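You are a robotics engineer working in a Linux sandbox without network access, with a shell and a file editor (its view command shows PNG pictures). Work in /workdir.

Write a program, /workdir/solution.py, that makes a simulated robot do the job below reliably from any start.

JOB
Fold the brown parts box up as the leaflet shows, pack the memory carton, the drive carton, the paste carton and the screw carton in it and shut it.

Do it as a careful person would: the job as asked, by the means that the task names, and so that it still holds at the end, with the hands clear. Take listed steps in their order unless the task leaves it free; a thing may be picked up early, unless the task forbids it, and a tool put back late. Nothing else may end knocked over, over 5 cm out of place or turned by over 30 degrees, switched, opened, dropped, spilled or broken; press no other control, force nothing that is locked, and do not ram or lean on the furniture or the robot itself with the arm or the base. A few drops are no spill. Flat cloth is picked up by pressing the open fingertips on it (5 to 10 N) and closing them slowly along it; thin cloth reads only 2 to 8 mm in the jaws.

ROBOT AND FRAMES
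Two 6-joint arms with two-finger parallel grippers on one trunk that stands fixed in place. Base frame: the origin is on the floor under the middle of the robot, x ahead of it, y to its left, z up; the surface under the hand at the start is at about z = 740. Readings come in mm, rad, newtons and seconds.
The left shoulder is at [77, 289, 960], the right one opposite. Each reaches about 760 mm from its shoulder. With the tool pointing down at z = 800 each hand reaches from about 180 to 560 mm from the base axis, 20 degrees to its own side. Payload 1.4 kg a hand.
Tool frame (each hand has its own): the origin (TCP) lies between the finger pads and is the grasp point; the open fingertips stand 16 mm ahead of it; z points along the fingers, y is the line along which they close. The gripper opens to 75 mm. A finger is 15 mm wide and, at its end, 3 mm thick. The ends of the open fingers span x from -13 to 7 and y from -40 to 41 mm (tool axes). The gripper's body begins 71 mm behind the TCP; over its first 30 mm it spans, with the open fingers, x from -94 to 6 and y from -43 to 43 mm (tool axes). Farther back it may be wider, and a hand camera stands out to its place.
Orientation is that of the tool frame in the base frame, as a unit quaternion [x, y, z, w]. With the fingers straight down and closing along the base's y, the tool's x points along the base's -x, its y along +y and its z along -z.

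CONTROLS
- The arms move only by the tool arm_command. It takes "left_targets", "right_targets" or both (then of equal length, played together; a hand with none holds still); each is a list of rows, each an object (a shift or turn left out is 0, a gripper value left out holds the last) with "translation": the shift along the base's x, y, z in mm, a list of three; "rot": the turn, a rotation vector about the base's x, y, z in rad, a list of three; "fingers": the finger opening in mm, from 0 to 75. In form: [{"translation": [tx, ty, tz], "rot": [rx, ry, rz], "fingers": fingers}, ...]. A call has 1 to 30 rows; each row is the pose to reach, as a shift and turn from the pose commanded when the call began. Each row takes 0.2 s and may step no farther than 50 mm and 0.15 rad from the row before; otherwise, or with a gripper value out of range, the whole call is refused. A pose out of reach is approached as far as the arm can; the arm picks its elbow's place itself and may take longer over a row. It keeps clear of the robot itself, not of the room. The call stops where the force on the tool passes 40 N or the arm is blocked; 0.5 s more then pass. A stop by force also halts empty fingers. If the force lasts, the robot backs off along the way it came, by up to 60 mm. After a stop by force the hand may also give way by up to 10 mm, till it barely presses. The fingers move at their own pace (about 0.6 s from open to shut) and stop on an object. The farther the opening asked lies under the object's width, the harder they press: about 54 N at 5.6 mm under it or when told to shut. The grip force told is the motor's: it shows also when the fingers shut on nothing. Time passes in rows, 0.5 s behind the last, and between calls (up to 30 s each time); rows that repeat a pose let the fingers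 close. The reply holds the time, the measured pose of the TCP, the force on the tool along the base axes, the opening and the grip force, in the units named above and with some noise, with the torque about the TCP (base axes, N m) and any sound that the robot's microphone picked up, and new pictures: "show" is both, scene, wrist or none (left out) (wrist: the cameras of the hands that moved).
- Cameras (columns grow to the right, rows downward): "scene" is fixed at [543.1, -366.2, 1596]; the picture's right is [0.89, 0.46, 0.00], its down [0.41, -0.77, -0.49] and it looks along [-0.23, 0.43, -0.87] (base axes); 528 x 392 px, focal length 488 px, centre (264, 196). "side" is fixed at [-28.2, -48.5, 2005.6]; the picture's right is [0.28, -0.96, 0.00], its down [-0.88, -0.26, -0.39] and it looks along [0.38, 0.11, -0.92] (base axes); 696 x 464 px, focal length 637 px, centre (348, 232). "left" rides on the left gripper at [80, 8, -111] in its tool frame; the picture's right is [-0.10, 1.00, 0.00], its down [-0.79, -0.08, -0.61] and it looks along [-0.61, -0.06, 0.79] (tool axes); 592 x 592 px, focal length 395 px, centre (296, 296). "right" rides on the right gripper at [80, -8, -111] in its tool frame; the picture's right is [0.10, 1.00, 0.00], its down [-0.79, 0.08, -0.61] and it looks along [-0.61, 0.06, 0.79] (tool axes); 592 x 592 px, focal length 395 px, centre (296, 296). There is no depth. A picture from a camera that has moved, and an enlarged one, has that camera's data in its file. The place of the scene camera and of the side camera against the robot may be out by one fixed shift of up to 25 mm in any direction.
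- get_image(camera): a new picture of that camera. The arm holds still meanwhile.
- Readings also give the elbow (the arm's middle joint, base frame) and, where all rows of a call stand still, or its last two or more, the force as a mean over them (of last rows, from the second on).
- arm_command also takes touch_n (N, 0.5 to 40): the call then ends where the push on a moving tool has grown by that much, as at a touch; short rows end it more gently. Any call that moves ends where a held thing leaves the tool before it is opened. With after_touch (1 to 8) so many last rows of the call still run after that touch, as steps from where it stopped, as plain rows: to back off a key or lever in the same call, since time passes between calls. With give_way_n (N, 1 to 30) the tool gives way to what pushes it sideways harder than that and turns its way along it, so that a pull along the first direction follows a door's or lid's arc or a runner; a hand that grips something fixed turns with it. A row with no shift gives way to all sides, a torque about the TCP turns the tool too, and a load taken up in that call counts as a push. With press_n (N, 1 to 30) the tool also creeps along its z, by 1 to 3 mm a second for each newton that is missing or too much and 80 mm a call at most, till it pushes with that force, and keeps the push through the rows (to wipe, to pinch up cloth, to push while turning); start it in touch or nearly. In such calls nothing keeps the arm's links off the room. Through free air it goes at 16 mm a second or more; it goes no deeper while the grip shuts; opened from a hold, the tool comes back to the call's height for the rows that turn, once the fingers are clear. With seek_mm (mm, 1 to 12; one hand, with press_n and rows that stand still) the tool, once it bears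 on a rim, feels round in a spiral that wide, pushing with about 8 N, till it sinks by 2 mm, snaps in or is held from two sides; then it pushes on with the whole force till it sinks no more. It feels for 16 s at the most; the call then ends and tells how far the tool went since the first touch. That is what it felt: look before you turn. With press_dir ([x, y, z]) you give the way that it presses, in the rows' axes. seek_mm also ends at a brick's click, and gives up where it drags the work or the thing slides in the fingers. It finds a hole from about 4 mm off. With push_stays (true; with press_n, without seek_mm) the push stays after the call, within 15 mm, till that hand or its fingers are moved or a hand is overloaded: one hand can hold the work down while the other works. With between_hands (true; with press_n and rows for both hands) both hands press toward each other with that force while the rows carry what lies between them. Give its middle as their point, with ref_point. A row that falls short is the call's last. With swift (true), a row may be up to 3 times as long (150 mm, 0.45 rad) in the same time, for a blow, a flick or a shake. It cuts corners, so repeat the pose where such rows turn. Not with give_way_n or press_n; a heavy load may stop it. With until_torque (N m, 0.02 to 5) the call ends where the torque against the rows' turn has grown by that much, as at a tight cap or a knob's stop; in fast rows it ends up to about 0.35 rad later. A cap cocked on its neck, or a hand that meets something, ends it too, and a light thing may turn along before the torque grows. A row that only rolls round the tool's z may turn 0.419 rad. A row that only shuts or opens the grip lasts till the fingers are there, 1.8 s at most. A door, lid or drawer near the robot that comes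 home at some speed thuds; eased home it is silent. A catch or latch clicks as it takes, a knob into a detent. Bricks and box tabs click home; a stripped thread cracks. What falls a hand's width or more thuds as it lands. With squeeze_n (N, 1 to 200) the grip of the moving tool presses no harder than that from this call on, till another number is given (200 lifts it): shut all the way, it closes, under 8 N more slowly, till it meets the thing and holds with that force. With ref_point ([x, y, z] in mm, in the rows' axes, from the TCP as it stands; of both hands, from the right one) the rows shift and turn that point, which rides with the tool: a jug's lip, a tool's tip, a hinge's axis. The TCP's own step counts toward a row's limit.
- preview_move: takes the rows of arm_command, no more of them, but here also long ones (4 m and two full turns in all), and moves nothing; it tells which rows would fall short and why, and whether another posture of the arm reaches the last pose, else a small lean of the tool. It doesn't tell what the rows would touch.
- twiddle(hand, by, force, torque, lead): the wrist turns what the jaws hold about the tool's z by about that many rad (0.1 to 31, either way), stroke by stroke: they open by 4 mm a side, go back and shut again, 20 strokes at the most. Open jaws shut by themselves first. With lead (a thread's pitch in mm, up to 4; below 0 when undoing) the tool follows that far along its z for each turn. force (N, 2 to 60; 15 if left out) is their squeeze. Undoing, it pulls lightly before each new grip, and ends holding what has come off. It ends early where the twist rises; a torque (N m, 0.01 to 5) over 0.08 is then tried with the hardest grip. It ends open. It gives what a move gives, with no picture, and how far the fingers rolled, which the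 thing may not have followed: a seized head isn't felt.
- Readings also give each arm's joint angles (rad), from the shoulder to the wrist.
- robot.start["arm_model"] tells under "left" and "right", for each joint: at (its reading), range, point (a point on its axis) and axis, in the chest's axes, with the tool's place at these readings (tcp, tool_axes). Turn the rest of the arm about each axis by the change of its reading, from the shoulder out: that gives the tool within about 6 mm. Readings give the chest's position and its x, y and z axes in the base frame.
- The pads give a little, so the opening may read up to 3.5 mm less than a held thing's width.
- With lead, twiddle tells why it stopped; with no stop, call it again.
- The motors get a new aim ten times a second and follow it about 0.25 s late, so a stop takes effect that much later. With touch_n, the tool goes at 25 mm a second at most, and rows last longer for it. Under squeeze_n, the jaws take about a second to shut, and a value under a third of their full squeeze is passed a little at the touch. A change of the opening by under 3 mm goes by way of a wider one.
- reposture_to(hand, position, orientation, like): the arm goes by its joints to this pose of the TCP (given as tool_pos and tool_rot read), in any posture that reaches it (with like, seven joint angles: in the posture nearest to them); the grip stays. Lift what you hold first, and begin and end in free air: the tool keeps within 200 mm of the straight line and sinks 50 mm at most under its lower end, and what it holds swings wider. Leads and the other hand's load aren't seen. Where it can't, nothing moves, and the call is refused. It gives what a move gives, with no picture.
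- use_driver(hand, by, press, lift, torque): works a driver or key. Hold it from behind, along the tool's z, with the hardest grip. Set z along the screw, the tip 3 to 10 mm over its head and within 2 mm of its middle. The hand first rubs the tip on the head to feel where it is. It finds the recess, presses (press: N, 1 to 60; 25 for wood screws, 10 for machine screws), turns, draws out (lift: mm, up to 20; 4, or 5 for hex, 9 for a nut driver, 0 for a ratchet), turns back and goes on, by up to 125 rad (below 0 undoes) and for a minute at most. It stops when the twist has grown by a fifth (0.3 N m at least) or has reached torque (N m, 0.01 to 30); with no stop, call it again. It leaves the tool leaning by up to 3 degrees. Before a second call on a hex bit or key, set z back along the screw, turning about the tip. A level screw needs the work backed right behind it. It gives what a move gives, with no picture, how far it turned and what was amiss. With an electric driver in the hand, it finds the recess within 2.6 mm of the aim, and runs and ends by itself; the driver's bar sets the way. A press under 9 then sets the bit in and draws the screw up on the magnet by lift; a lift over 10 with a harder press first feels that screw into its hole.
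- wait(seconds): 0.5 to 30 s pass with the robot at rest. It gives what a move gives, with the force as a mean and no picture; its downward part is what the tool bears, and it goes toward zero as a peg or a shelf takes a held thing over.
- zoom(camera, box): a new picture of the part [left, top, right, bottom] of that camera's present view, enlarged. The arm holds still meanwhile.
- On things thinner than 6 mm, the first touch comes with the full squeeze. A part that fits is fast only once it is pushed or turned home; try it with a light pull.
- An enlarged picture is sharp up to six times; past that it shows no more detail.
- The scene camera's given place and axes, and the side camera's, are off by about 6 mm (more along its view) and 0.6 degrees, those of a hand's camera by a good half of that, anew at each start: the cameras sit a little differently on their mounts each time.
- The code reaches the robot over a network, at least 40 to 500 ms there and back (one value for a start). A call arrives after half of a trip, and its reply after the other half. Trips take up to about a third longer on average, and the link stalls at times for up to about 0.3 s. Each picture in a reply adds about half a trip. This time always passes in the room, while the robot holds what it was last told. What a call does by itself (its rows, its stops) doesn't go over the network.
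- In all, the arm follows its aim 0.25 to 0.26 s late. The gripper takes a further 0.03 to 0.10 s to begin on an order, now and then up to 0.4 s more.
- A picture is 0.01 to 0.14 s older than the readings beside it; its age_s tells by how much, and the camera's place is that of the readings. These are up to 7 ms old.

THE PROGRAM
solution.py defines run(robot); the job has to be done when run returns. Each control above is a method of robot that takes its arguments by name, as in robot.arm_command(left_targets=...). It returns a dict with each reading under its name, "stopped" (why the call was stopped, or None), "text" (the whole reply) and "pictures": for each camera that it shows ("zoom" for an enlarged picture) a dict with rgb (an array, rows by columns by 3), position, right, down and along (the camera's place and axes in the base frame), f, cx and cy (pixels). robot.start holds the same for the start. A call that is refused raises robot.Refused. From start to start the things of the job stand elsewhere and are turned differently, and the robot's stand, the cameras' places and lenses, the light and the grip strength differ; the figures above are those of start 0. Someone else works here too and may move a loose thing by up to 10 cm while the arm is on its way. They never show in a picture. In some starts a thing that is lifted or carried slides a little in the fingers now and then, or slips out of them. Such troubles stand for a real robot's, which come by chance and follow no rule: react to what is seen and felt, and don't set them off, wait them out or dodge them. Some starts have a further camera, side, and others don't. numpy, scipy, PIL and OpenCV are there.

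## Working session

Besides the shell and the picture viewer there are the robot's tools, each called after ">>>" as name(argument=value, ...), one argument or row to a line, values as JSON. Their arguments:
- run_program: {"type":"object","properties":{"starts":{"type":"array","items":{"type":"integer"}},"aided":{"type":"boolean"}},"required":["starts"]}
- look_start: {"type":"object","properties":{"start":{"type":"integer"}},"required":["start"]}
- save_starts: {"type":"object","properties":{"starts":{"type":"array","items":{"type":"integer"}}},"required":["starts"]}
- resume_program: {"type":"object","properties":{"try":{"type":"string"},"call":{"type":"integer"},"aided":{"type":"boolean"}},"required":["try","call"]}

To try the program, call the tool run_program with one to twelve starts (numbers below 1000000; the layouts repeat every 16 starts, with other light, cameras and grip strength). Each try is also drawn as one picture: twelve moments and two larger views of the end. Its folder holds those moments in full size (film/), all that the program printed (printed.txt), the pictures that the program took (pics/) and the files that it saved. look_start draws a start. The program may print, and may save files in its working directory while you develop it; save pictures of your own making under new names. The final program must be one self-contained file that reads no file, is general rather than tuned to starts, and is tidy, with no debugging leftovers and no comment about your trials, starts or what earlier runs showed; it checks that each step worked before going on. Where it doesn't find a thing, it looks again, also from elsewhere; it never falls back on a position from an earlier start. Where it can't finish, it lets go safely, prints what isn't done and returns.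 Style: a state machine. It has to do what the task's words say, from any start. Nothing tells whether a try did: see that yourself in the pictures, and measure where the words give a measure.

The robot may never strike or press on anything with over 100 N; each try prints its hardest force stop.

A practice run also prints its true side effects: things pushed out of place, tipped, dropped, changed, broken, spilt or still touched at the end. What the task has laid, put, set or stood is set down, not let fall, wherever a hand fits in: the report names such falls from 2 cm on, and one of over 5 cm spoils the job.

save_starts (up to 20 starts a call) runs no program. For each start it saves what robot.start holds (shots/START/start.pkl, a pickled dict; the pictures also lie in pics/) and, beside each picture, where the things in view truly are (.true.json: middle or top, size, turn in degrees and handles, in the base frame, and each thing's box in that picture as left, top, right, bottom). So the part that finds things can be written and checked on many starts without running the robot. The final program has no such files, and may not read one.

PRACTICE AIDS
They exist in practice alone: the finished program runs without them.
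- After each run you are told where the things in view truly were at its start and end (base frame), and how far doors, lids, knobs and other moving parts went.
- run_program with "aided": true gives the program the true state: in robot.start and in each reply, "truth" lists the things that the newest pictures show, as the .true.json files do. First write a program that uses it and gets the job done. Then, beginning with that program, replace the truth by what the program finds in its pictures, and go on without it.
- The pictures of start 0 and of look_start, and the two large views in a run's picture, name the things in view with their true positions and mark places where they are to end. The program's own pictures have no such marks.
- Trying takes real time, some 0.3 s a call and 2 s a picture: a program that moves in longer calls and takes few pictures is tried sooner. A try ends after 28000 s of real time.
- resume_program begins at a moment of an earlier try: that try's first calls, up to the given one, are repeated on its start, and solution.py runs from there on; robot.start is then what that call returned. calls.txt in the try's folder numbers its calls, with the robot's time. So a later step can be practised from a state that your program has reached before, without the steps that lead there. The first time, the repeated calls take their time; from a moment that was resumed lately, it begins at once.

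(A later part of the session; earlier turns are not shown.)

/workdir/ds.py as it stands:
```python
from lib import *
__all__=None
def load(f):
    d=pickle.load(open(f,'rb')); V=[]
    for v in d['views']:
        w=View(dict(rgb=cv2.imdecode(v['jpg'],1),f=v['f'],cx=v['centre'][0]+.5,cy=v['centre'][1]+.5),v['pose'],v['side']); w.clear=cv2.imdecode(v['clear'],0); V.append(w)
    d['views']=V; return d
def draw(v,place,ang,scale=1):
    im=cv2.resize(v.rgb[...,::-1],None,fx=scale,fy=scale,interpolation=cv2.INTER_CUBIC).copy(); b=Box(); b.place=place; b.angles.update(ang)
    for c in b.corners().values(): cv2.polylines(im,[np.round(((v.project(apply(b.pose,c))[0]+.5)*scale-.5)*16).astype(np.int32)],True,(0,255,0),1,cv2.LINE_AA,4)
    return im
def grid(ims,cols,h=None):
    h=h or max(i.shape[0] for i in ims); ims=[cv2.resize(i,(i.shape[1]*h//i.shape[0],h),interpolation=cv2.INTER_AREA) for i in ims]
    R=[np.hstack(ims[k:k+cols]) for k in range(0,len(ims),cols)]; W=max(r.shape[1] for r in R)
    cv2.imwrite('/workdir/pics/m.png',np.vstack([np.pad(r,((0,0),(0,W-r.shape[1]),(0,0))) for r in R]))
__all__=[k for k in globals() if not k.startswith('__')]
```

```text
truly, parts that move: brown parts box left side turns from 90 (shut) to 0 (open) degrees: -0 at the start, -0 to 147.2 on the way, 89.5 at the end; brown parts box left front ear turns from 90 (shut) to 0 (open) degrees: -0 at the start, -29.8 to 151.2 on the way, 89.6 at the end; brown parts box front wall turns from 90 (shut) to 0 (open) degrees: -0 at the start, -0.3 to 90.5 on the way, 89.5 at the end; brown parts box wall top turns from 90 (shut) to 0 (open) degrees: -0 at the start, -0.1 to 98.2 on the way, 80.9 at the end; brown parts box inner wall turns from 90 (shut) to 0 (open) degrees: -0 at the start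, -0 to 103.4 on the way, 98.2 at the end; brown parts box left back ear turns from 90 (shut) to 0 (open) degrees: 0 at the start, -26.6 to 155.5 on the way, 89.7 at the end; brown parts box back wall turns from 90 (shut) to 0 (open) degrees: -0 at the start, -0.7 to 90.5 on the way, 87.6 at the end; brown parts box right side turns from 90 (shut) to 0 (open) degrees: -0 at the start, -0 to 149.1 on the way, 89.5 at the end

start 99: the program ran to its end; ended at 1163 s after 597 calls; force stops 0; side effects: none; picture: runs/078_start99/film.png
truly, at the start (base frame, mm): brown parts box middle [459.0, 149.0, 741.0], turned -1.0 degrees; memory carton middle [562.0, -151.0, 749.0], turned 95.0 degrees; brown parts box inside top [459.0, 151.0, 743.0], turned -1.0 degrees; drive carton middle [674.0, -203.0, 749.0], turned 27.0 degrees; paste carton middle [597.0, -272.0, 750.0], turned 3.0 degrees; screw carton middle [416.0, -141.0, 750.0], turned 48.0 degrees; thumb screw middle [433.0, -440.0, 789.0], turned -90.0 degrees; brown parts box left front ear middle [346.0, 53.0, 741.0], turned to -0.0 degrees (shut 90.0, open 0.0); brown parts box left side middle [347.0, 151.0, 741.0], turned to -0.0 degrees (shut 90.0, open 0.0); thumb screw middle [433.0, -600.0, 789.0], turned -90.0 degrees; red shroud middle [475.0, -520.0, 787.0], turned -90.0 degrees; black fan middle [475.0, -484.0, 775.0], turned -90.0 degrees; brown parts box left back ear middle [349.0, 247.0, 741.0], turned to 0.0 degrees (shut 90.0, open 0.0); black fan middle [475.0, -556.0, 775.0], turned -90.0 degrees; graphics card middle [471.0, -517.0, 766.0], turned -90.0 degrees; brown parts box front wall middle [457.0, 53.0, 741.0], turned to -0.0 degrees (shut 90.0, open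 0.0)
truly, at the end (base frame, mm): brown parts box middle [440.0, 51.0, 741.0], turned -1.0 degrees; memory carton middle [470.0, 76.0, 752.0], turned 0.0 degrees; brown parts box inside top [440.0, 53.0, 743.0], turned -1.0 degrees; drive carton middle [402.0, 81.0, 752.0], turned 89.0 degrees; paste carton middle [415.0, 25.0, 753.0], turned -1.0 degrees; screw carton middle [486.0, 21.0, 753.0], turned 89.0 degrees; brown parts box wall top middle [438.0, -17.0, 791.0], turned to 82.0 degrees (shut 90.0, open 0.0); brown parts box left back ear middle [382.0, 121.0, 766.0], turned to 89.6 degrees (shut 90.0, open 0.0); brown parts box front wall middle [438.0, -21.0, 766.0], turned to 89.5 degrees (shut 90.0, open 0.0); brown parts box lid flap middle [439.0, -9.0, 771.0], turned to 87.2 degrees (shut 90.0, open 0.0); brown parts box inner wall middle [439.0, -14.0, 767.0], turned to 97.1 degrees (shut 90.0, open 0.0); brown parts box left lid wing middle [360.0, 57.0, 772.0], turned to 97.1 degrees (shut 90.0, open 0.0); brown parts box left side middle [353.0, 53.0, 766.0], turned to 89.2 degrees (shut 90.0, open 0.0); brown parts box back wall middle [441.0, 124.0, 766.0], turned to 87.5 degrees (shut 90.0, open 0.0); brown parts box lid middle [440.0, 58.0, 791.0], turned to 92.5 degrees (shut 90.0, open 0.0); brown parts box right front ear middle [496.0, -19.0, 766.0], turned to 89.6 degrees (shut 90.0, open 0.0)
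truly, parts that move: brown parts box left front ear turns from 90 (shut) to 0 (open) degrees: -0 at the start, -28.7 to 149.6 on the way, 89.6 at the end; brown parts box left side turns from 90 (shut) to 0 (open) degrees: -0 at the start, -0 to 146.9 on the way, 89.2 at the end; brown parts box left back ear turns from 90 (shut) to 0 (open) degrees: 0 at the start, -25.4 to 157.8 on the way, 89.6 at the end; brown parts box front wall turns from 90 (shut) to 0 (open) degrees: -0 at the start, -0.3 to 90.5 on the way, 89.5 at the end; brown parts box inner wall turns from 90 (shut) to 0 (open) degrees: 0 at the start, -0.1 to 99.2 on the way, 97.1 at the end; brown parts box wall top turns from 90 (shut) to 0 (open) degrees: -0 at the start, -0 to 98 on the way, 82 at the end; brown parts box back wall turns from 90 (shut) to 0 (open) degrees: -0 at the start, -0.8 to 90.6 on the way, 87.5 at the end; brown parts box left lid wing turns from 90 (shut) to 0 (open) degrees: 0 at the start, 0 to 166.6 on the way, 97.1 at the end

start 100: the program ran to its end; ended at 1272 s after 590 calls; force stops 0; side effects: none; picture: runs/078_start100/film.png
truly, at the start (base frame, mm): brown parts box middle [432.0, 163.0, 741.0], turned 3.0 degrees; memory carton middle [314.0, -54.0, 749.0], turned 180.0 degrees; brown parts box inside top [432.0, 165.0, 743.0], turned 3.0 degrees; drive carton middle [576.0, -72.0, 749.0], turned 109.0 degrees; paste carton middle [497.0, -112.0, 750.0], turned -138.0 degrees; screw carton middle [299.0, -158.0, 750.0], turned -164.0 degrees; brown parts box left front ear middle [326.0, 60.0, 741.0], turned to -0.0 degrees (shut 90.0, open 0.0); brown parts box left side middle [321.0, 158.0, 741.0], turned to 0.0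 degrees (shut 90.0, open 0.0); yellow tray middle [355.0, -280.0, 752.0], turned -90.0 degrees; brown parts box front wall middle [437.0, 67.0, 741.0], turned to -0.0 degrees (shut 90.0, open 0.0); brown parts box wall top middle [438.0, 39.0, 741.0], turned to -0.0 degrees (shut 90.0, open 0.0); brown parts box inner wall middle [439.0, 12.0, 741.0], turned to -0.0 degrees (shut 90.0, open 0.0); brown parts box left back ear middle [317.0, 253.0, 741.0], turned to 0.0 degrees (shut 90.0, open 0.0); brown parts box back wall middle [428.0, 259.0, 741.0], turned to -0.0 degrees (shut 90.0, open 0.0); cracked fan middle [465.0, -285.0, 747.0], turned -82.0 degrees; thumb screw middle [333.0, -390.0, 789.0], turned -90.0 degrees
truly, at the end (base frame, mm): brown parts box middle [397.0, 53.0, 741.0], turned -2.0 degrees; drive carton middle [356.0, 82.0, 752.0], turned -92.0 degrees; screw carton middle [435.0, 24.0, 753.0], turned -93.0 degrees; brown parts box wall top middle [395.0, -16.0, 791.0], turned to 81.4 degrees (shut 90.0, open 0.0); brown parts box left front ear middle [337.0, -14.0, 766.0], turned to 89.6 degrees (shut 90.0, open 0.0); brown parts box left back ear middle [341.0, 123.0, 766.0], turned to 89.6 degrees (shut 90.0, open 0.0); brown parts box front wall middle [395.0, -19.0, 766.0], turned to 89.5 degrees (shut 90.0, open 0.0); brown parts box inner wall middle [395.0, -12.0, 767.0], turned to 97.6 degrees (shut 90.0, open 0.0); brown parts box lid flap middle [395.0, -8.0, 767.0], turned to 85.9 degrees (shut 90.0, open 0.0); brown parts box back wall middle [400.0, 125.0, 766.0], turned to 87.5 degrees (shut 90.0, open 0.0); brown parts box left lid wing middle [318.0, 60.0, 770.0], turned to 97.1 degrees (shut 90.0, open 0.0); brown parts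 box right front ear middle [452.0, -18.0, 766.0], turned to 89.6 degrees (shut 90.0, open 0.0); brown parts box lid middle [398.0, 60.0, 789.0], turned to 93.8 degrees (shut 90.0, open 0.0); brown parts box left side middle [311.0, 56.0, 766.0], turned to 89.5 degrees (shut 90.0, open 0.0); yellow tray middle [355.0, -280.0, 752.0], turned -90.0 degrees; brown parts box right back ear middle [459.0, 119.0, 766.0], turned to 89.6 degrees (shut 90.0, open 0.0)
truly, parts that move: brown parts box left front ear turns from 90 (shut) to 0 (open) degrees: -0 at the start, -27.9 to 157.6 on the way, 89.6 at the end; brown parts box left side turns from 90 (shut) to 0 (open) degrees: 0 at the start, 0 to 146.8 on the way, 89.5 at the end; brown parts box front wall turns from 90 (shut) to 0 (open) degrees: -0 at the start, -0.2 to 90.5 on the way, 89.5 at the end; brown parts box wall top turns from 90 (shut) to 0 (open) degrees: -0 at the start, -0 to 98.1 on the way, 81.4 at the end; brown parts box inner wall turns from 90 (shut) to 0 (open) degrees: -0 at the start, -0 to 103.4 on the way, 97.6 at the end; brown parts box left back ear turns from 90 (shut) to 0 (open) degrees: 0 at the start, -25.5 to 155.8 on the way, 89.6 at the end; brown parts box back wall turns from 90 (shut) to 0 (open) degrees: -0 at the start, -0.9 to 90.6 on the way, 87.5 at the end; brown parts box left lid wing turns from 90 (shut) to 0 (open) degrees: 0 at the start, 0 to 166 on the way, 97.1 at the end

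start 101: the program ran to its end; ended at 458 s after 273 calls; force stops 0; side effects: none; picture: runs/078_start101/film.png
truly, at the start (base frame, mm): brown parts box middle [476.0, 196.0, 741.0], turned 5.0 degrees; memory carton middle [658.0, -131.0, 749.0], turned -38.0 degrees; brown parts box inside top [475.0, 198.0, 743.0], turned 5.0 degrees; drive carton middle [455.0, -109.0, 749.0], turned 174.0 degrees; paste carton middle [392.0, -31.0, 750.0], turned 144.0 degrees; screw carton middle [551.0, -116.0, 750.0], turned 126.0 degrees; thumb screw middle [383.0, -500.0, 789.0], turned -90.0 degrees; thumb screw middle [467.0, -500.0, 789.0], turned -90.0 degrees; black fan middle [425.0, -456.0, 775.0], turned -90.0 degrees; red shroud middle [425.0, -420.0, 787.0], turned -90.0 degrees; graphics card middle [421.0, -417.0, 766.0], turned -90.0 degrees; black fan middle [425.0, -384.0, 775.0], turned -90.0 degrees; thumb screw middle [383.0, -340.0, 789.0], turned -90.0 degrees; thumb screw middle [467.0, -340.0, 789.0], turned -90.0 degrees; brown parts box left side middle [365.0, 186.0, 741.0], turned to 0.0 degrees (shut 90.0, open 0.0); brown parts box left front ear middle [374.0, 89.0, 741.0], turned to -0.0 degrees (shut 90.0, open 0.0)
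truly, at the end (base frame, mm): brown parts box middle [438.0, 153.0, 741.0], turned 2.0 degrees; memory carton middle [658.0, -131.0, 749.0], turned -38.0 degrees; brown parts box inside top [438.0, 155.0, 743.0], turned 2.0 degrees; drive carton middle [455.0, -109.0, 749.0], turned 174.0 degrees; paste carton middle [368.0, -66.0, 750.0], turned 0.0 degrees; screw carton middle [551.0, -116.0, 750.0], turned 126.0 degrees; brown parts box left back ear middle [341.0, 245.0, 766.0], turned to -12.4 degrees (shut 90.0, open 0.0); brown parts box left side middle [350.0, 150.0, 766.0], turned to 86.3 degrees (shut 90.0, open 0.0); brown parts box left lid wing middle [331.0, 340.0, 742.0], turned to 0.1 degrees (shut 90.0, open 0.0); brown parts box back wall middle [435.0, 249.0, 742.0], turned to 0.2 degrees (shut 90.0, open 0.0); brown parts box left front ear middle [346.0, 53.0, 765.0], turned to -14.6 degrees (shut 90.0, open 0.0); yellow tray middle [405.0, -230.0, 752.0], turned -90.0 degrees; brown parts box lid middle [432.0, 340.0, 742.0], turned to -0.3 degrees (shut 90.0, open 0.0); brown parts box inner wall middle [443.0, 2.0, 745.0], turned to 4.0 degrees (shut 90.0, open 0.0); thumb screw middle [383.0, -340.0, 789.0], turned -90.0 degrees; brown parts box wall top middle [442.0, 29.0, 742.0], turned to 3.2 degrees (shut 90.0, open 0.0)
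truly, parts that move: brown parts box left side turns from 90 (shut) to 0 (open) degrees: 0 at the start, 0 to 147.4 on the way, 86.3 at the end; brown parts box left front ear turns from 90 (shut) to 0 (open) degrees: -0 at the start, -30.9 to -0 on the way, -14.6 at the end; brown parts box left back ear turns from 90 (shut) to 0 (open) degrees: 0 at the start, -26.9 to 0.1 on the way, -12.4 at the end; brown parts box front wall turns from 90 (shut) to 0 (open) degrees: -0 at the start, -0.2 to 0.4 on the way, 0.4 at the end; brown parts box inner wall turns from 90 (shut) to 0 (open) degrees: -0 at the start, -0 to 18.4 on the way, 4 at the end; brown parts box wall top turns from 90 (shut) to 0 (open) degrees: -0 at the start, -0.1 to 15.5 on the way, 3.2 at the end; brown parts box left lid wing turns from 90 (shut) to 0 (open) degrees: 0 at the start, 0 to 0.1 on the way, 0.1 at the end; brown parts box back wall turns from 90 (shut) to 0 (open) degrees: -0 at the start, -0 to 0.3 on the way, 0.2 at the end

start 102: the program ran to its end; ended at 1606 s after 937 calls; force stops 0; side effects: none; picture: runs/078_start102/film.png
truly, at the start (base frame, mm): brown parts box middle [504.0, 215.0, 741.0], turned -1.0 degrees; memory carton middle [578.0, -2.0, 749.0], turned -85.0 degrees; brown parts box inside top [504.0, 217.0, 743.0], turned -1.0 degrees; drive carton middle [429.0, -104.0, 749.0], turned 42.0 degrees; paste carton middle [681.0, -44.0, 750.0], turned 170.0 degrees; screw carton middle [702.0, -162.0, 750.0], turned 10.0 degrees; yellow tray middle [455.0, -230.0, 752.0], turned -90.0 degrees; brown parts box left side middle [393.0, 217.0, 741.0], turned to 0.0 degrees (shut 90.0, open 0.0); brown parts box left front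 ear middle [391.0, 120.0, 741.0], turned to -0.0 degrees (shut 90.0, open 0.0); thumb screw middle [433.0, -340.0, 789.0], turned -90.0 degrees; brown parts box left back ear middle [395.0, 313.0, 741.0], turned to 0.0 degrees (shut 90.0, open 0.0); brown parts box inner wall middle [501.0, 64.0, 741.0], turned to -0.0 degrees (shut 90.0, open 0.0); brown parts box wall top middle [502.0, 91.0, 741.0], turned to -0.0 degrees (shut 90.0, open 0.0); thumb screw middle [517.0, -340.0, 789.0], turned -90.0 degrees; cracked fan middle [565.0, -235.0, 747.0], turned -82.0 degrees; brown parts box front wall middle [502.0, 119.0, 741.0], turned to -0.0 degrees (shut 90.0, open 0.0)
truly, at the end (base frame, mm): brown parts box middle [438.0, 50.0, 741.0], turned -2.0 degrees; memory carton middle [471.0, 72.0, 752.0], turned 178.0 degrees; brown parts box inside top [438.0, 51.0, 743.0], turned -2.0 degrees; drive carton middle [400.0, 80.0, 752.0], turned 87.0 degrees; paste carton middle [410.0, 24.0, 753.0], turned 178.0 degrees; screw carton middle [702.0, -162.0, 750.0], turned 10.0 degrees; brown parts box lid flap middle [443.0, 194.0, 917.0], turned to 57.7 degrees (shut 90.0, open 0.0); brown parts box left lid wing middle [363.0, 167.0, 849.0], turned to 97.0 degrees (shut 90.0, open 0.0); brown parts box lid middle [443.0, 180.0, 839.0], turned to 20.5 degrees (shut 90.0, open 0.0); brown parts box wall top middle [436.0, -19.0, 791.0], turned to 80.5 degrees (shut 90.0, open 0.0); brown parts box left front ear middle [378.0, -17.0, 767.0], turned to 89.6 degrees (shut 90.0, open 0.0); brown parts box right lid wing middle [521.0, 162.0, 849.0], turned to 99.4 degrees (shut 90.0, open 0.0); brown parts box left back ear middle [381.0, 120.0, 767.0], turned to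 89.7 degrees (shut 90.0, open 0.0); brown parts box front wall middle [436.0, -22.0, 766.0], turned to 89.5 degrees (shut 90.0, open 0.0); brown parts box inner wall middle [436.0, -15.0, 767.0], turned to 98.5 degrees (shut 90.0, open 0.0); brown parts box left side middle [351.0, 53.0, 766.0], turned to 88.8 degrees (shut 90.0, open 0.0)
truly, parts that move: brown parts box left side turns from 90 (shut) to 0 (open) degrees: 0 at the start, 0 to 147.5 on the way, 88.8 at the end; brown parts box left front ear turns from 90 (shut) to 0 (open) degrees: -0 at the start, -31.2 to 153.4 on the way, 89.6 at the end; brown parts box left back ear turns from 90 (shut) to 0 (open) degrees: 0 at the start, -27.2 to 155.2 on the way, 89.7 at the end; brown parts box inner wall turns from 90 (shut) to 0 (open) degrees: -0 at the start, -0 to 103 on the way, 98.5 at the end; brown parts box wall top turns from 90 (shut) to 0 (open) degrees: -0 at the start, -0.1 to 97.8 on the way, 80.5 at the end; brown parts box front wall turns from 90 (shut) to 0 (open) degrees: -0 at the start, -0.2 to 90.5 on the way, 89.5 at the end; brown parts box left lid wing turns from 90 (shut) to 0 (open) degrees: 0 at the start, 0 to 166.1 on the way, 97 at the end; brown parts box back wall turns from 90 (shut) to 0 (open) degrees: -0 at the start, -0.7 to 90.5 on the way, 46.9 at the end

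start 103: the program ran to its end; ended at 1174 s after 658 calls; force stops 0; side effects: none; picture: runs/078_start103/film.png
truly, at the start (base frame, mm): brown parts box middle [470.0, 292.0, 741.0], turned -2.0 degrees; memory carton middle [410.0, -62.0, 749.0], turned 116.0 degrees; brown parts box inside top [470.0, 294.0, 743.0], turned -2.0 degrees; drive carton middle [405.0, 80.0, 749.0], turned 30.0 degrees; paste carton middle [587.0, 46.0, 750.0], turned 2.0 degrees; screw carton middle [567.0, -95.0, 750.0], turned 63.0 degrees; brown parts box left front ear middle [355.0, 199.0, 741.0], turned to -0.0 degrees (shut 90.0, open 0.0); yellow tray middle [405.0, -180.0, 752.0], turned -90.0 degrees; brown parts box left side middle [359.0, 297.0, 741.0], turned to 0.0 degrees (shut 90.0, open 0.0); thumb screw middle [383.0, -290.0, 789.0], turned -90.0 degrees; brown parts box front wall middle [466.0, 196.0, 741.0], turned to -0.0 degrees (shut 90.0, open 0.0); brown parts box wall top middle [465.0, 168.0, 741.0], turned to -0.0 degrees (shut 90.0, open 0.0); brown parts box left back ear middle [363.0, 392.0, 741.0], turned to 0.0 degrees (shut 90.0, open 0.0); brown parts box inner wall middle [464.0, 141.0, 741.0], turned to -0.0 degrees (shut 90.0, open 0.0); thumb screw middle [467.0, -290.0, 789.0], turned -90.0 degrees; cracked fan middle [515.0, -185.0, 747.0], turned -82.0 degrees
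truly, at the end (base frame, mm): brown parts box middle [438.0, 55.0, 741.0], turned -1.0 degrees; memory carton middle [466.0, 80.0, 752.0], turned -1.0 degrees; screw carton middle [480.0, 28.0, 753.0], turned 88.0 degrees; brown parts box wall top middle [436.0, -14.0, 791.0], turned to 84.2 degrees (shut 90.0, open 0.0); brown parts box left front ear middle [379.0, -12.0, 766.0], turned to 89.6 degrees (shut 90.0, open 0.0); brown parts box left back ear middle [380.0, 125.0, 766.0], turned to 89.5 degrees (shut 90.0, open 0.0); thumb screw middle [383.0, -290.0, 789.0], turned -90.0 degrees; yellow tray middle [405.0, -180.0, 752.0], turned -90.0 degrees; brown parts box front wall middle [436.0, -17.0, 766.0], turned to 89.4 degrees (shut 90.0, open 0.0); brown parts box lid flap middle [436.0, -5.0, 770.0], turned to 87.1 degrees (shut 90.0, open 0.0); brown parts box inner wall middle [436.0, -10.0, 767.0], turned to 94.9 degrees (shut 90.0, open 0.0); brown parts box back wall middle [440.0, 127.0, 766.0], turned to 87.4 degrees (shut 90.0, open 0.0); brown parts box left lid wing middle [358.0, 61.0, 772.0], turned to 95.7 degrees (shut 90.0, open 0.0); brown parts box left side middle [351.0, 57.0, 766.0], turned to 89.2 degrees (shut 90.0, open 0.0); brown parts box lid middle [438.0, 62.0, 790.0], turned to 92.5 degrees (shut 90.0, open 0.0); thumb screw middle [467.0, -290.0, 789.0], turned -90.0 degrees
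truly, parts that move: brown parts box left front ear turns from 90 (shut) to 0 (open) degrees: -0 at the start, -30 to 152.5 on the way, 89.6 at the end; brown parts box left side turns from 90 (shut) to 0 (open) degrees: 0 at the start, 0 to 147.2 on the way, 89.2 at the end; brown parts box front wall turns from 90 (shut) to 0 (open) degrees: -0 at the start, -0.2 to 90.5 on the way, 89.4 at the end; brown parts box wall top turns from 90 (shut) to 0 (open) degrees: -0 at the start, -0.1 to 98.1 on the way, 84.2 at the end; brown parts box left back ear turns from 90 (shut) to 0 (open) degrees: 0 at the start, -27.2 to 154.8 on the way, 89.5 at the end; brown parts box inner wall turns from 90 (shut) to 0 (open) degrees: -0 at the start, -0 to 102.8 on the way, 94.9 at the end; brown parts box back wall turns from 90 (shut) to 0 (open) degrees: -0 at the start, -0.9 to 90.5 on the way, 87.4 at the end; brown parts box left lid wing turns from 90 (shut) to 0 (open) degrees: 0 at the start, 0 to 163.8 on the way, 95.7 at the end

start 104: the program ran to its end; ended at 1142 s after 623 calls; force stops 0; side effects: none; picture: runs/078_start104/film.png
truly, at the start (base frame, mm): brown parts box middle [384.0, 212.0, 741.0], turned 9.0 degrees; memory carton middle [315.0, -81.0, 749.0], turned -108.0 degrees; brown parts box inside top [383.0, 214.0, 743.0], turned 9.0 degrees; drive carton middle [380.0, -93.0, 749.0], turned -90.0 degrees; paste carton middle [539.0, -138.0, 750.0], turned 107.0 degrees; screw carton middle [519.0, -1.0, 750.0], turned -93.0 degrees; yellow tray middle [355.0, -230.0, 752.0], turned -90.0 degrees; brown parts box left side middle [274.0, 194.0, 741.0], turned to 0.0 degrees (shut 90.0, open 0.0); brown parts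 box inner wall middle [409.0, 62.0, 741.0], turned to -0.0 degrees (shut 90.0, open 0.0); brown parts box back wall middle [368.0, 307.0, 741.0], turned to -0.0 degrees (shut 90.0, open 0.0); brown parts box left back ear middle [259.0, 288.0, 741.0], turned to 0.0 degrees (shut 90.0, open 0.0); brown parts box left front ear middle [290.0, 98.0, 741.0], turned to -0.0 degrees (shut 90.0, open 0.0); brown parts box front wall middle [399.0, 117.0, 741.0], turned to -0.0 degrees (shut 90.0, open 0.0); brown parts box wall top middle [404.0, 90.0, 741.0], turned to -0.0 degrees (shut 90.0, open 0.0); cracked fan middle [465.0, -235.0, 747.0], turned -82.0 degrees; brown parts box right side middle [493.0, 230.0, 741.0], turned to 0.0 degrees (shut 90.0, open 0.0)
truly, at the end (base frame, mm): brown parts box middle [397.0, 49.0, 741.0], turned -2.0 degrees; memory carton middle [427.0, 75.0, 752.0], turned 178.0 degrees; brown parts box inside top [397.0, 51.0, 743.0], turned -2.0 degrees; drive carton middle [359.0, 81.0, 752.0], turned -92.0 degrees; paste carton middle [373.0, 24.0, 753.0], turned -2.0 degrees; screw carton middle [439.0, 22.0, 753.0], turned -91.0 degrees; brown parts box wall top middle [395.0, -20.0, 791.0], turned to 80.6 degrees (shut 90.0, open 0.0); brown parts box left front ear middle [337.0, -18.0, 766.0], turned to 89.6 degrees (shut 90.0, open 0.0); brown parts box front wall middle [395.0, -23.0, 766.0], turned to 89.5 degrees (shut 90.0, open 0.0); brown parts box inner wall middle [395.0, -16.0, 767.0], turned to 98.5 degrees (shut 90.0, open 0.0); brown parts box lid flap middle [395.0, -11.0, 769.0], turned to 86.6 degrees (shut 90.0, open 0.0); brown parts box left back ear middle [340.0, 119.0, 766.0], turned to 89.6 degrees (shut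 90.0, open 0.0); yellow tray middle [355.0, -230.0, 752.0], turned -90.0 degrees; brown parts box back wall middle [399.0, 122.0, 766.0], turned to 87.5 degrees (shut 90.0, open 0.0); brown parts box lid middle [397.0, 56.0, 790.0], turned to 93.1 degrees (shut 90.0, open 0.0); brown parts box left lid wing middle [317.0, 56.0, 771.0], turned to 96.6 degrees (shut 90.0, open 0.0)
truly, parts that move: brown parts box left side turns from 90 (shut) to 0 (open) degrees: 0 at the start, 0 to 147.3 on the way, 89.3 at the end; brown parts box inner wall turns from 90 (shut) to 0 (open) degrees: -0 at the start, -0 to 108.9 on the way, 98.5 at the end; brown parts box back wall turns from 90 (shut) to 0 (open) degrees: -0 at the start, -0.7 to 90.6 on the way, 87.5 at the end; brown parts box left back ear turns from 90 (shut) to 0 (open) degrees: 0 at the start, -26.7 to 157.5 on the way, 89.6 at the end; brown parts box left front ear turns from 90 (shut) to 0 (open) degrees: -0 at the start, -30.2 to 153.4 on the way, 89.6 at the end; brown parts box front wall turns from 90 (shut) to 0 (open) degrees: -0 at the start, -0.4 to 90.4 on the way, 89.5 at the end; brown parts box wall top turns from 90 (shut) to 0 (open) degrees: -0 at the start, -0.1 to 98 on the way, 80.6 at the end; brown parts box right side turns from 90 (shut) to 0 (open) degrees: 0 at the start, 0 to 148.5 on the way, 89.3 at the end

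start 105: the program ran to its end; ended at 1232 s after 685 calls; force stops 0; side effects: none; picture: runs/078_start105/film.png
truly, at the start (base frame, mm): brown parts box middle [435.0, 215.0, 741.0], turned 8.0 degrees; memory carton middle [308.0, 13.0, 749.0], turned 118.0 degrees; brown parts box inside top [434.0, 217.0, 743.0], turned 8.0 degrees; drive carton middle [399.0, -25.0, 749.0], turned -86.0 degrees; paste carton middle [490.0, -35.0, 750.0], turned -128.0 degrees; screw carton middle [554.0, -127.0, 750.0], turned 116.0 degrees; yellow tray middle [355.0, -180.0, 752.0], turned -90.0 degrees; thumb screw middle [333.0, -290.0, 789.0], turned -90.0 degrees; brown parts box left side middle [325.0, 200.0, 741.0], turned to 0.0 degrees (shut 90.0, open 0.0); brown parts box left front ear middle [338.0, 104.0, 741.0], turned to -0.0 degrees (shut 90.0, open 0.0); thumb screw middle [417.0, -290.0, 789.0], turned -90.0 degrees; cracked fan middle [465.0, -185.0, 747.0], turned -82.0 degrees; brown parts box left back ear middle [312.0, 295.0, 741.0], turned to 0.0 degrees (shut 90.0, open 0.0); brown parts box front wall middle [448.0, 120.0, 741.0], turned to -0.0 degrees (shut 90.0, open 0.0); black fan middle [375.0, -334.0, 775.0], turned -90.0 degrees; brown parts box wall top middle [451.0, 92.0, 741.0], turned to -0.0 degrees (shut 90.0, open 0.0)
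truly, at the end (base frame, mm): brown parts box middle [396.0, 54.0, 741.0], turned 1.0 degrees; screw carton middle [439.0, 27.0, 753.0], turned -89.0 degrees; brown parts box wall top middle [397.0, -14.0, 791.0], turned to 80.7 degrees (shut 90.0, open 0.0); brown parts box left front ear middle [340.0, -15.0, 766.0], turned to 89.6 degrees (shut 90.0, open 0.0); yellow tray middle [355.0, -180.0, 752.0], turned -90.0 degrees; brown parts box left back ear middle [336.0, 122.0, 766.0], turned to 89.6 degrees (shut 90.0, open 0.0); thumb screw middle [333.0, -290.0, 789.0], turned -90.0 degrees; brown parts box front wall middle [398.0, -17.0, 766.0], turned to 89.5 degrees (shut 90.0, open 0.0); brown parts box lid flap middle [397.0, -6.0, 770.0], turned to 86.9 degrees (shut 90.0, open 0.0); brown parts box inner wall middle [397.0, -10.0, 767.0], turned to 98.4 degrees (shut 90.0, open 0.0); brown parts box back wall middle [395.0, 127.0, 766.0], turned to 87.5 degrees (shut 90.0, open 0.0); thumb screw middle [417.0, -290.0, 789.0], turned -90.0 degrees; brown parts box left lid wing middle [316.0, 57.0, 772.0], turned to 96.7 degrees (shut 90.0, open 0.0); brown parts box lid middle [396.0, 61.0, 790.0], turned to 92.8 degrees (shut 90.0, open 0.0); brown parts box left side middle [309.0, 53.0, 766.0], turned to 89.3 degrees (shut 90.0, open 0.0); brown parts box right front ear middle [455.0, -13.0, 766.0], turned to 89.6 degrees (shut 90.0, open 0.0)
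truly, parts that move: brown parts box left side turns from 90 (shut) to 0 (open) degrees: 0 at the start, 0 to 146.6 on the way, 89.3 at the end; brown parts box left front ear turns from 90 (shut) to 0 (open) degrees: -0 at the start, -27.9 to 154.3 on the way, 89.6 at the end; brown parts box left back ear turns from 90 (shut) to 0 (open) degrees: 0 at the start, -24.8 to 157.9 on the way, 89.6 at the end; brown parts box front wall turns from 90 (shut) to 0 (open) degrees: -0 at the start, -0.3 to 90.5 on the way, 89.5 at the end; brown parts box wall top turns from 90 (shut) to 0 (open) degrees: -0 at the start, -0.1 to 97.8 on the way, 80.7 at the end; brown parts box back wall turns from 90 (shut) to 0 (open) degrees: -0 at the start, -0.9 to 90.6 on the way, 87.5 at the end; brown parts box left lid wing turns from 90 (shut) to 0 (open) degrees: 0 at the start, 0 to 165 on the way, 96.7 at the end; brown parts box right side turns from 90 (shut) to 0 (open) degrees: 0 at the start, 0 to 148.4 on the way, 89.3 at the end

start 106: the program ran to its end; ended at 1291 s after 749 calls; force stops 0; side effects: none; picture: runs/078_start106/film.png
truly, at the start (base frame, mm): brown parts box middle [424.0, 255.0, 741.0], turned 21.0 degrees; memory carton middle [305.0, -34.0, 749.0], turned 63.0 degrees; brown parts box inside top [424.0, 257.0, 743.0], turned 21.0 degrees; drive carton middle [414.0, -43.0, 749.0], turned -150.0 degrees; paste carton middle [578.0, 6.0, 750.0], turned -7.0 degrees; screw carton middle [347.0, 51.0, 750.0], turned 163.0 degrees; brown parts box left side middle [320.0, 216.0, 741.0], turned to 0.0 degrees (shut 90.0, open 0.0); brown parts box left back ear middle [286.0, 305.0, 741.0], turned to 0.0 degrees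 (shut 90.0, open 0.0); brown parts box left front ear middle [355.0, 125.0, 741.0], turned to -0.0 degrees (shut 90.0, open 0.0); brown parts box back wall middle [390.0, 345.0, 741.0], turned to -0.0 degrees (shut 90.0, open 0.0); brown parts box front wall middle [459.0, 165.0, 741.0], turned to -0.0 degrees (shut 90.0, open 0.0); brown parts box wall top middle [469.0, 139.0, 741.0], turned to -0.0 degrees (shut 90.0, open 0.0); brown parts box inner wall middle [478.0, 114.0, 741.0], turned to -0.0 degrees (shut 90.0, open 0.0); brown parts box left lid wing middle [262.0, 397.0, 741.0], turned to 0.0 degrees (shut 90.0, open 0.0); yellow tray middle [355.0, -180.0, 752.0], turned -90.0 degrees; brown parts box right side middle [528.0, 295.0, 741.0], turned to 0.0 degrees (shut 90.0, open 0.0)
truly, at the end (base frame, mm): brown parts box middle [403.0, 46.0, 741.0], turned -1.0 degrees; memory carton middle [433.0, 71.0, 752.0], turned -1.0 degrees; brown parts box inside top [403.0, 47.0, 743.0], turned -1.0 degrees; paste carton middle [374.0, 20.0, 753.0], turned -1.0 degrees; screw carton middle [441.0, 23.0, 753.0], turned 88.0 degrees; brown parts box wall top middle [402.0, -23.0, 791.0], turned to 82.4 degrees (shut 90.0, open 0.0); brown parts box left front ear middle [344.0, -22.0, 766.0], turned to 89.6 degrees (shut 90.0, open 0.0); yellow tray middle [355.0, -180.0, 752.0], turned -90.0 degrees; thumb screw middle [333.0, -290.0, 789.0], turned -90.0 degrees; brown parts box front wall middle [401.0, -26.0, 766.0], turned to 89.5 degrees (shut 90.0, open 0.0); brown parts box lid flap middle [402.0, -15.0, 771.0], turned to 87.2 degrees (shut 90.0, open 0.0); brown parts box inner wall middle [402.0, -19.0, 767.0], turned to 96.7 degrees (shut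 90.0, open 0.0); brown parts box left back ear middle [345.0, 115.0, 766.0], turned to 89.6 degrees (shut 90.0, open 0.0); thumb screw middle [417.0, -290.0, 789.0], turned -90.0 degrees; brown parts box back wall middle [404.0, 118.0, 766.0], turned to 87.5 degrees (shut 90.0, open 0.0); brown parts box left lid wing middle [323.0, 51.0, 772.0], turned to 95.6 degrees (shut 90.0, open 0.0)
truly, parts that move: brown parts box left side turns from 90 (shut) to 0 (open) degrees: 0 at the start, 0 to 147.3 on the way, 89.2 at the end; brown parts box left back ear turns from 90 (shut) to 0 (open) degrees: 0 at the start, -26.6 to 156.7 on the way, 89.6 at the end; brown parts box left front ear turns from 90 (shut) to 0 (open) degrees: -0 at the start, -30.4 to 153.5 on the way, 89.6 at the end; brown parts box back wall turns from 90 (shut) to 0 (open) degrees: -0 at the start, -0.2 to 90.5 on the way, 87.5 at the end; brown parts box front wall turns from 90 (shut) to 0 (open) degrees: -0 at the start, -0.3 to 90.5 on the way, 89.5 at the end; brown parts box wall top turns from 90 (shut) to 0 (open) degrees: -0 at the start, -0.1 to 98.2 on the way, 82.4 at the end; brown parts box inner wall turns from 90 (shut) to 0 (open) degrees: -0 at the start, -0 to 103.9 on the way, 96.7 at the end; brown parts box left lid wing turns from 90 (shut) to 0 (open) degrees: 0 at the start, 0 to 163.2 on the way, 95.6 at the end

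start 109: the program ran to its end; ended at 1132 s after 590 calls; force stops 0; side effects: none; picture: runs/078_start109/film.png
truly, at the start (base frame, mm): brown parts box middle [370.0, 192.0, 741.0], turned 3.0 degrees; memory carton middle [314.0, -177.0, 749.0], turned 87.0 degrees; brown parts box inside top [370.0, 194.0, 743.0], turned 3.0 degrees; drive carton middle [494.0, -40.0, 749.0], turned -32.0 degrees; paste carton middle [321.0, -100.0, 750.0], turned 180.0 degrees; screw carton middle [556.0, -204.0, 750.0], turned 53.0 degrees; brown parts box left front ear middle [265.0, 89.0, 741.0], turned to -0.0 degrees (shut 90.0, open 0.0); brown parts box front wall middle [376.0, 96.0, 741.0], turned to -0.0 degrees (shut 90.0, open 0.0); brown parts box wall top middle [377.0, 68.0, 741.0], turned to -0.0 degrees (shut 90.0, open 0.0); brown parts box inner wall middle [379.0, 41.0, 741.0], turned to -0.0 degrees (shut 90.0, open 0.0); brown parts box left side middle [259.0, 186.0, 741.0], turned to -0.0 degrees (shut 90.0, open 0.0); yellow tray middle [355.0, -280.0, 752.0], turned -90.0 degrees; brown parts box right front ear middle [487.0, 101.0, 741.0], turned to -0.0 degrees (shut 90.0, open 0.0); brown parts box left back ear middle [254.0, 282.0, 741.0], turned to 0.0 degrees (shut 90.0, open 0.0); brown parts box back wall middle [365.0, 288.0, 741.0], turned to -0.0 degrees (shut 90.0, open 0.0); brown parts box right side middle [481.0, 198.0, 741.0], turned to 0.0 degrees (shut 90.0, open 0.0)
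truly, at the end (base frame, mm): brown parts box middle [393.0, 54.0, 741.0], turned -1.0 degrees; memory carton middle [421.0, 78.0, 752.0], turned -1.0 degrees; drive carton middle [353.0, 82.0, 752.0], turned 89.0 degrees; screw carton middle [433.0, 25.0, 753.0], turned 89.0 degrees; brown parts box wall top middle [392.0, -15.0, 791.0], turned to 80.4 degrees (shut 90.0, open 0.0); brown parts box left front ear middle [334.0, -14.0, 766.0], turned to 89.6 degrees (shut 90.0, open 0.0); brown parts box left back ear middle [334.0, 123.0, 766.0], turned to 89.7 degrees (shut 90.0, open 0.0); brown parts box front wall middle [392.0, -18.0, 766.0], turned to 89.5 degrees (shut 90.0, open 0.0); brown parts box inner wall middle [392.0, -11.0, 767.0], turned to 98.6 degrees (shut 90.0, open 0.0); brown parts box lid flap middle [392.0, -6.0, 768.0], turned to 86.4 degrees (shut 90.0, open 0.0); brown parts box back wall middle [394.0, 127.0, 766.0], turned to 87.5 degrees (shut 90.0, open 0.0); brown parts box lid middle [393.0, 61.0, 789.0], turned to 93.3 degrees (shut 90.0, open 0.0); brown parts box right front ear middle [449.0, -15.0, 766.0], turned to 89.6 degrees (shut 90.0, open 0.0); brown parts box left lid wing middle [313.0, 59.0, 771.0], turned to 97.1 degrees (shut 90.0, open 0.0); brown parts box left side middle [306.0, 55.0, 766.0], turned to 89.4 degrees (shut 90.0, open 0.0); brown parts box right back ear middle [453.0, 121.0, 766.0], turned to 89.7 degrees (shut 90.0, open 0.0)
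truly, parts that move: brown parts box left front ear turns from 90 (shut) to 0 (open) degrees: -0 at the start, -30.7 to 155.1 on the way, 89.6 at the end; brown parts box front wall turns from 90 (shut) to 0 (open) degrees: -0 at the start, -0.2 to 90.5 on the way, 89.5 at the end; brown parts box wall top turns from 90 (shut) to 0 (open) degrees: -0 at the start, -0.1 to 98.1 on the way, 80.4 at the end; brown parts box inner wall turns from 90 (shut) to 0 (open) degrees: -0 at the start, -0 to 107.5 on the way, 98.6 at the end; brown parts box left side turns from 90 (shut) to 0 (open) degrees: -0 at the start, -0 to 147.4 on the way, 89.4 at the end; brown parts box right front ear turns from 90 (shut) to 0 (open) degrees: -0 at the start, -27.3 to 156.6 on the way, 89.6 at the end; brown parts box left back ear turns from 90 (shut) to 0 (open) degrees: 0 at the start, -26.7 to 156 on the way, 89.7 at the end; brown parts box back wall turns from 90 (shut) to 0 (open) degrees: -0 at the start, -0.9 to 90.6 on the way, 87.5 at the end
```

```bash
cd /workdir && cp -r src src_078 && ./sum.sh 078_start101 100 | cut -c1-900; grep -h "While\|Not done\|Error" runs/078*/log.txt | cut -c1-110 | sort | uniq -c; grep "^ c#\|While" runs/078_start102/log.txt | grep -v "true" | cut -c1-60 | tr '\n' ';' ; grep "screw (" runs/078_start102/log.txt | head -3
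```

```text
== 078_start101 127me: 141lo:WT8~3 156lo:LS16~12 171lo:RS9,@432,153,1 189ra:LS87,LF-14,LB-12 207ra:RF12,RB10~-14,RS0 222ra: 236ra: 248ra:@418,154,2 260ra:RB14~-14,@436,149,2 273ra: [Not done: raise the right side, fold in ] [mem 234 cpu 24.649436566] 457 s q 0.45 0.54
      1 Not done: pack the screw carton, see that all is in, shut the lid
      1 Not done: raise the right side, fold in the left back ear, fold in the right back ear, fold in the left front 
      1 While trying to clear room for folding: the fingers missed the memory carton
      1 While trying to clear room for folding: the fingers missed the paste carton
      1 While trying to clear room for folding: the load left the fingers
      2 While trying to clear room for folding: the paste carton isn't where it was
      1 While trying to pack the drive carton: the fingers missed the drive carton
      1 While trying to pack the paste carton: the paste carton isn't where it was put
      2 While trying to pack the screw carton: the screw carton isn't where it was
     15 While trying to pack the screw carton: the screw carton isn't where it was put
 c#46 drag memor to (511,-100,96) y35 l25; c#503 transfer memor to (466,73,-2) y-2 l20; c#521 transfer drive to (398,80,88) y88 l28; c#539 drag paste to (451,-120,170) y27 l41;While trying to pack the paste carton: the paste carton isn'; c#565 transfer paste to (407,24,178) y-2 l20; c#583 drag screw to (499,-130,12) y-23 l47;While trying to pack the screw carton: the screw carton isn'; c#609 drag screw to (511,-130,10) y-23 l47;While trying to pack the screw carton: the screw carton isn'; c#635 drag screw to (511,-130,10) y-23 l47;While trying to pack the screw carton: the screw carton isn'; c#661 drag screw to (499,-130,9) y-23 l47;While trying to pack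 the screw carton: the screw carton isn'; c#687 drag screw to (511,-130,10) y-23 l47;While trying to pack the screw carton: the screw carton isn'; c#713 drag screw to (499,-130,12) y-23 l47;While trying to pack the screw carton: the screw carton isn'; c#739 drag screw to (499,-120,12) y-23 l47;While trying to pack the screw carton: the screw carton isn'; c#765 drag screw to (511,-120,12) y-23 l47;While trying to pack the screw carton: the screw carton isn'; c#791 drag screw to (511,-130,10) y-23 l47;While trying to pack the screw carton: the screw carton isn'; c#817 drag screw to (511,-120,12) y-23 l47;While trying to pack the screw carton: the screw carton isn'; c#843 drag screw to (499,-130,10) y-23 l47;While trying to pack the screw carton: the screw carton isn'; c#869 drag screw to (511,-130,10) y-23 l47;While trying to pack the screw carton: the screw carton isn'; c#895 drag screw to (511,-130,10) y-23 l47;While trying to pack the screw carton: the screw carton isn'; c#921 drag screw to (511,-130,10) y-23 l47;While trying to pack the screw carton: the screw carton isn'; c#41 screw (702,-161,12)  true (702,-162,750,10,0)
 c#499 screw (698,-160,12)  true (702,-162,750,10,0)
 c#565 screw (697,-159,12)  true (702,-162,750,10,0)
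```

```bash
cd /workdir && grep -A16 "c#539 drag\|c#583 drag" runs/078_start102/log.txt | grep -v " T " | cut -c1-100; grep -A12 "drag screw" runs/074_start70/log.txt | grep -v " T " | cut -c1-100 | head -13; cat vw.py vr.py tfit.py; python3 vw.py 078_101/207
```

```text
 c#539 drag paste to (451,-120,170) y27 l41
 #540 993s r tip(187.2,-103.9,114.3) lag(-0,0,1) F(-7,-2,0) g0.0/38 dz-0.0
 c#541 paste (675,-50,170)  true (681,-44,750,170,0)
 #542 995s r tip(224.5,-85.9,90.3) lag(1,-0,4) F(-9,-4,-0) g0.0/37 dz-0.0
 #543 996s r tip(224.2,-85.2,47.5) lag(1,1,4) F(2,1,2) g0.0/37 dz0.0
 #544 998s r tip(222.7,-86.9,19.2) lag(6,2,8) F(-8,-4,6) g0.0/37 dz0.0
 #545 1000s r tip(222.4,-86.0,23.8) lag(-1,0,-3) F(-1,-0,-2) g0.0/37 dz0.0
 c felt -3.4
 #546 1002s r tip(228.2,-82.5,18.4) lag(10,4,14) F(-8,-4,6) g0.0/37 dz0.0
 #547 1007s r tip(-18.5,-171.9,3.3) lag(-0,0,-1) F(4,0,-2) g0.0/38 dz0.0
 #548 1009s r tip(1.1,-162.2,5.3) lag(2,0,2) F(-3,-1,1) g0.0/37 dz0.0
 #549 1010s r tip(0.4,-162.7,60.7) lag(-1,-0,0) F(0,0,-3) g0.0/37 dz0.0
 #550 1013s r tip(-19.1,-187.8,223.4) lag(-1,1,-0) F(-1,-0,-0) g0.0/37 dz0.0
 c#551 paste None  true (562,-83,750,172,0)
While trying to pack the paste carton: the paste carton isn't where it was put
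--
 c#583 drag screw to (499,-130,12) y-23 l47
 #584 1062s r tip(226.4,-182.5,111.4) lag(-1,1,3) F(-5,-2,1) g0.0/38 dz-0.0
 c#585 screw (693,-166,9)  true (702,-162,750,10,0)
 #586 1063s r tip(268.5,-208.1,90.5) lag(1,-0,4) F(-12,-4,0) g0.0/38 dz0.0
 #587 1065s r tip(268.0,-207.9,47.2) lag(0,-0,3) F(-3,-1,3) g0.0/38 dz0.0
 #588 1067s r tip(268.6,-208.6,20.3) lag(7,-1,9) F(6,2,3) g0.0/38 dz0.0
 #589 1068s r tip(268.0,-207.9,26.0) lag(0,-0,-2) F(5,2,-3) g0.0/38 dz-0.0
 c felt -2.6
 #590 1070s r tip(275.4,-211.8,19.8) lag(12,0,13) F(9,4,4) g0.0/38 dz0.0
 #591 1075s r tip(53.4,-185.5,5.8) lag(-2,-2,-1) F(3,2,-2) g0.0/39 dz-0.0
 #592 1076s r tip(74.3,-177.8,7.5) lag(1,1,1) F(-2,-1,2) g0.0/38 dz-0.0
 #593 1078s r tip(73.6,-177.7,61.7) lag(-1,0,-1) F(2,2,-3) g0.0/38 dz-0.0
 #594 1081s r tip(20.3,-198.4,219.8) lag(-1,-1,-1) F(-4,-0,-2) g0.0/39 dz0.0
 c#595 screw None  true (702,-162,750,10,0)
While trying to pack the screw carton: the screw carton isn't where it was put
 c#535 drag screw to (567,-170,10) y17 l41
 #536 1006s r tip(236.0,-211.7,114.3) lag(-1,1,1) F(1,1,2) g0.0/38 dz-0.0
 c#537 screw (696,-169,9) 0.8  true (702,-162,750,10,0)
 #538 1007s r tip(273.6,-204.6,88.7) lag(2,1,3) F(-12,-2,-0) g0.0/38 dz-0.0
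 #539 1009s r tip(270.9,-205.5,46.0) lag(-1,0,2) F(0,1,2) g0.0/37 dz0.0
 #540 1011s r tip(269.0,-205.5,18.4) lag(4,2,7) F(-8,-2,5) g0.0/38 dz0.0
 #541 1012s r tip(269.7,-205.1,23.4) lag(-2,1,-2) F(11,2,-3) g0.0/37 dz0.0
 c felt -4.3
 #542 1014s r tip(277.0,-203.2,18.2) lag(11,3,12) F(8,1,5) g0.0/37 dz0.0
 #543 1017s r tip(144.4,-211.0,19.1) lag(21,4,15) F(6,1,4) g0.0/38 dz-0.0
 #544 1020s r tip(143.8,-211.3,71.9) lag(-1,-0,-2) F(-4,-1,-1) g0.0/37 dz-0.0
 #545 1022s r tip(74.5,-230.1,214.6) lag(-0,1,0) F(-2,-1,-1) g0.0/37 dz0.0
"""vw.py run call [zoomPanel]: draw found (green) and true (red) model"""
from ds import *
import sys
ims=[]
for a in sys.argv[1].split(','):
    r,n=a.split('/'); d=load(glob.glob(f'runs/{r[:3]}_start{r[4:]}*/d_{int(n):04d}_*.pkl')[0])
    for v in d['views']:
        im=v.rgb[...,::-1].copy()
        if 'found' in d:
            S=3 if len(sys.argv)>2 else 1
            im=draw(v,*d['found'],S) if len(sys.argv)<4 else cv2.resize(im,None,fx=S,fy=S,interpolation=cv2.INTER_CUBIC)
            if S>1:
                b=Box(); b.place,b.angles=d['found']; c=(v.project(apply(b.pose,b.corners()[sys.argv[2]]))[0].mean(0)*S).astype(int).clip(260,vec(*im.shape[1::-1]).astype(int)-260)
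                im=im[c[1]-260:c[1]+260,c[0]-260:c[0]+260]
        ims.append(im)
grid(ims,3,520)
"""vr.py run_start/call,... [true]: point ratings of the model"""
from ds import *
import sys
ims=[]
for a in sys.argv[1].split(','):
    r,n=a.split('/'); d=load(glob.glob(f'runs/{r[:3]}_start{r[4:]}*/d_{int(n):04d}_*.pkl')[0])
    b=Box(); b.place,b.angles=d['found']; t=Table(); t.edge=d['edge']
    if len(sys.argv)>2: b.place=d['place']; b.angles.update({k:v for k,v in d['angles'].items() if k in d['fresh']})
    print(b.place,{SHORT[k]:round(v,1) for k,v in b.angles.items()})
    F=BoxFit(b,t,d['views']); F.settle()
    for v,E,o,p in zip(d['views'],F.fine,F.outlines(b.angles),F.places):
        im=cv2.resize(v.rgb[...,::-1],None,fx=2,fy=2); R=F.rate(E,o,[p])[0]
        for px,x,out in zip(v.project(apply(on_table(*p),o[0]))[0],R,o[2]): cv2.circle(im,tuple(int(q) for q in (px+.5)*2),3 if out else 2,(255,0,0) if x==0 else (0,255,0) if x>.3 else (0,255,255) if x>0 else (0,0,255),-1)
        ims.append(im)
grid(ims[:2],2,900)
"""replay the looks of runs: tfit.py '072*'"""
from ds import *
import sys
def _f(v): return '('+','.join(f'{x:.1f}' for x in v)+')'
def go(r):
    out=[]; n=0; box=None; T=0; last={}
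    for f in sorted(glob.glob(r+'/d_*_box.pkl')):
        d=load(f); t=Table(); t.edge=d['edge']
        if d['place'] is None: return ''
        if box is None: box=Box(); box.angles=d['before'][1]; box.loose={k for k,v in box.angles.items() if v}
        box.place=d['before'][0].copy()
        g=d['goal']
        if 'fold in' in g: box.angles.update({d['worked'][0]:90,PANELS[d['worked'][0]][0]:80})
        if g=='raise the front wall': box.angles.update({"front wall": 28, "wall top": 4, "inner wall": 6})
        if 'roll' in g: box.angles.update(ROLLED)
        if 'into reach' in g: box.lock()
        t0=time.time(); F=BoxFit(box,t,[d['views'][i] for i in USE if i<len(d['views'])]).run(d['worked']); T+=time.time()-t0
        box.angles=F.angles; e=F.place-d['place']; n+=1
        bad={k:(F.angles[k],v) for k,v in d['angles'].items() if k in d['fresh'] and abs(F.angles[k]-v)>(2.5 if k in d['worked'] else 4)}
        new=[f"{SHORT[k]}{a:.0f}/{v:.0f}" for k,(a,v) in bad.items() if k not in last or abs(last[k][0]-a)+abs(last[k][1]-v)>3]; last.update(bad)
        if new or abs(e).max()>2 or F.quality<.35: out.append(f"{f[-11:-8]}"+f" q{F.quality:.2f}"*int(F.quality<.35)+f" {_f(e) if abs(e).max()>2 else ''}"+','.join(new))
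    return r[5:]+f' n={n} t={T:.0f} '+' | '.join(out) if n else ''
USE=eval(sys.argv[2]) if len(sys.argv)>2 else (0,1,2)
if __name__=='__main__':
    import multiprocessing as M; cv2.setNumThreads(1)
    for s in M.Pool(2).imap(go,sorted(glob.glob('runs/'+sys.argv[1]))):
        if s: print(s)
```

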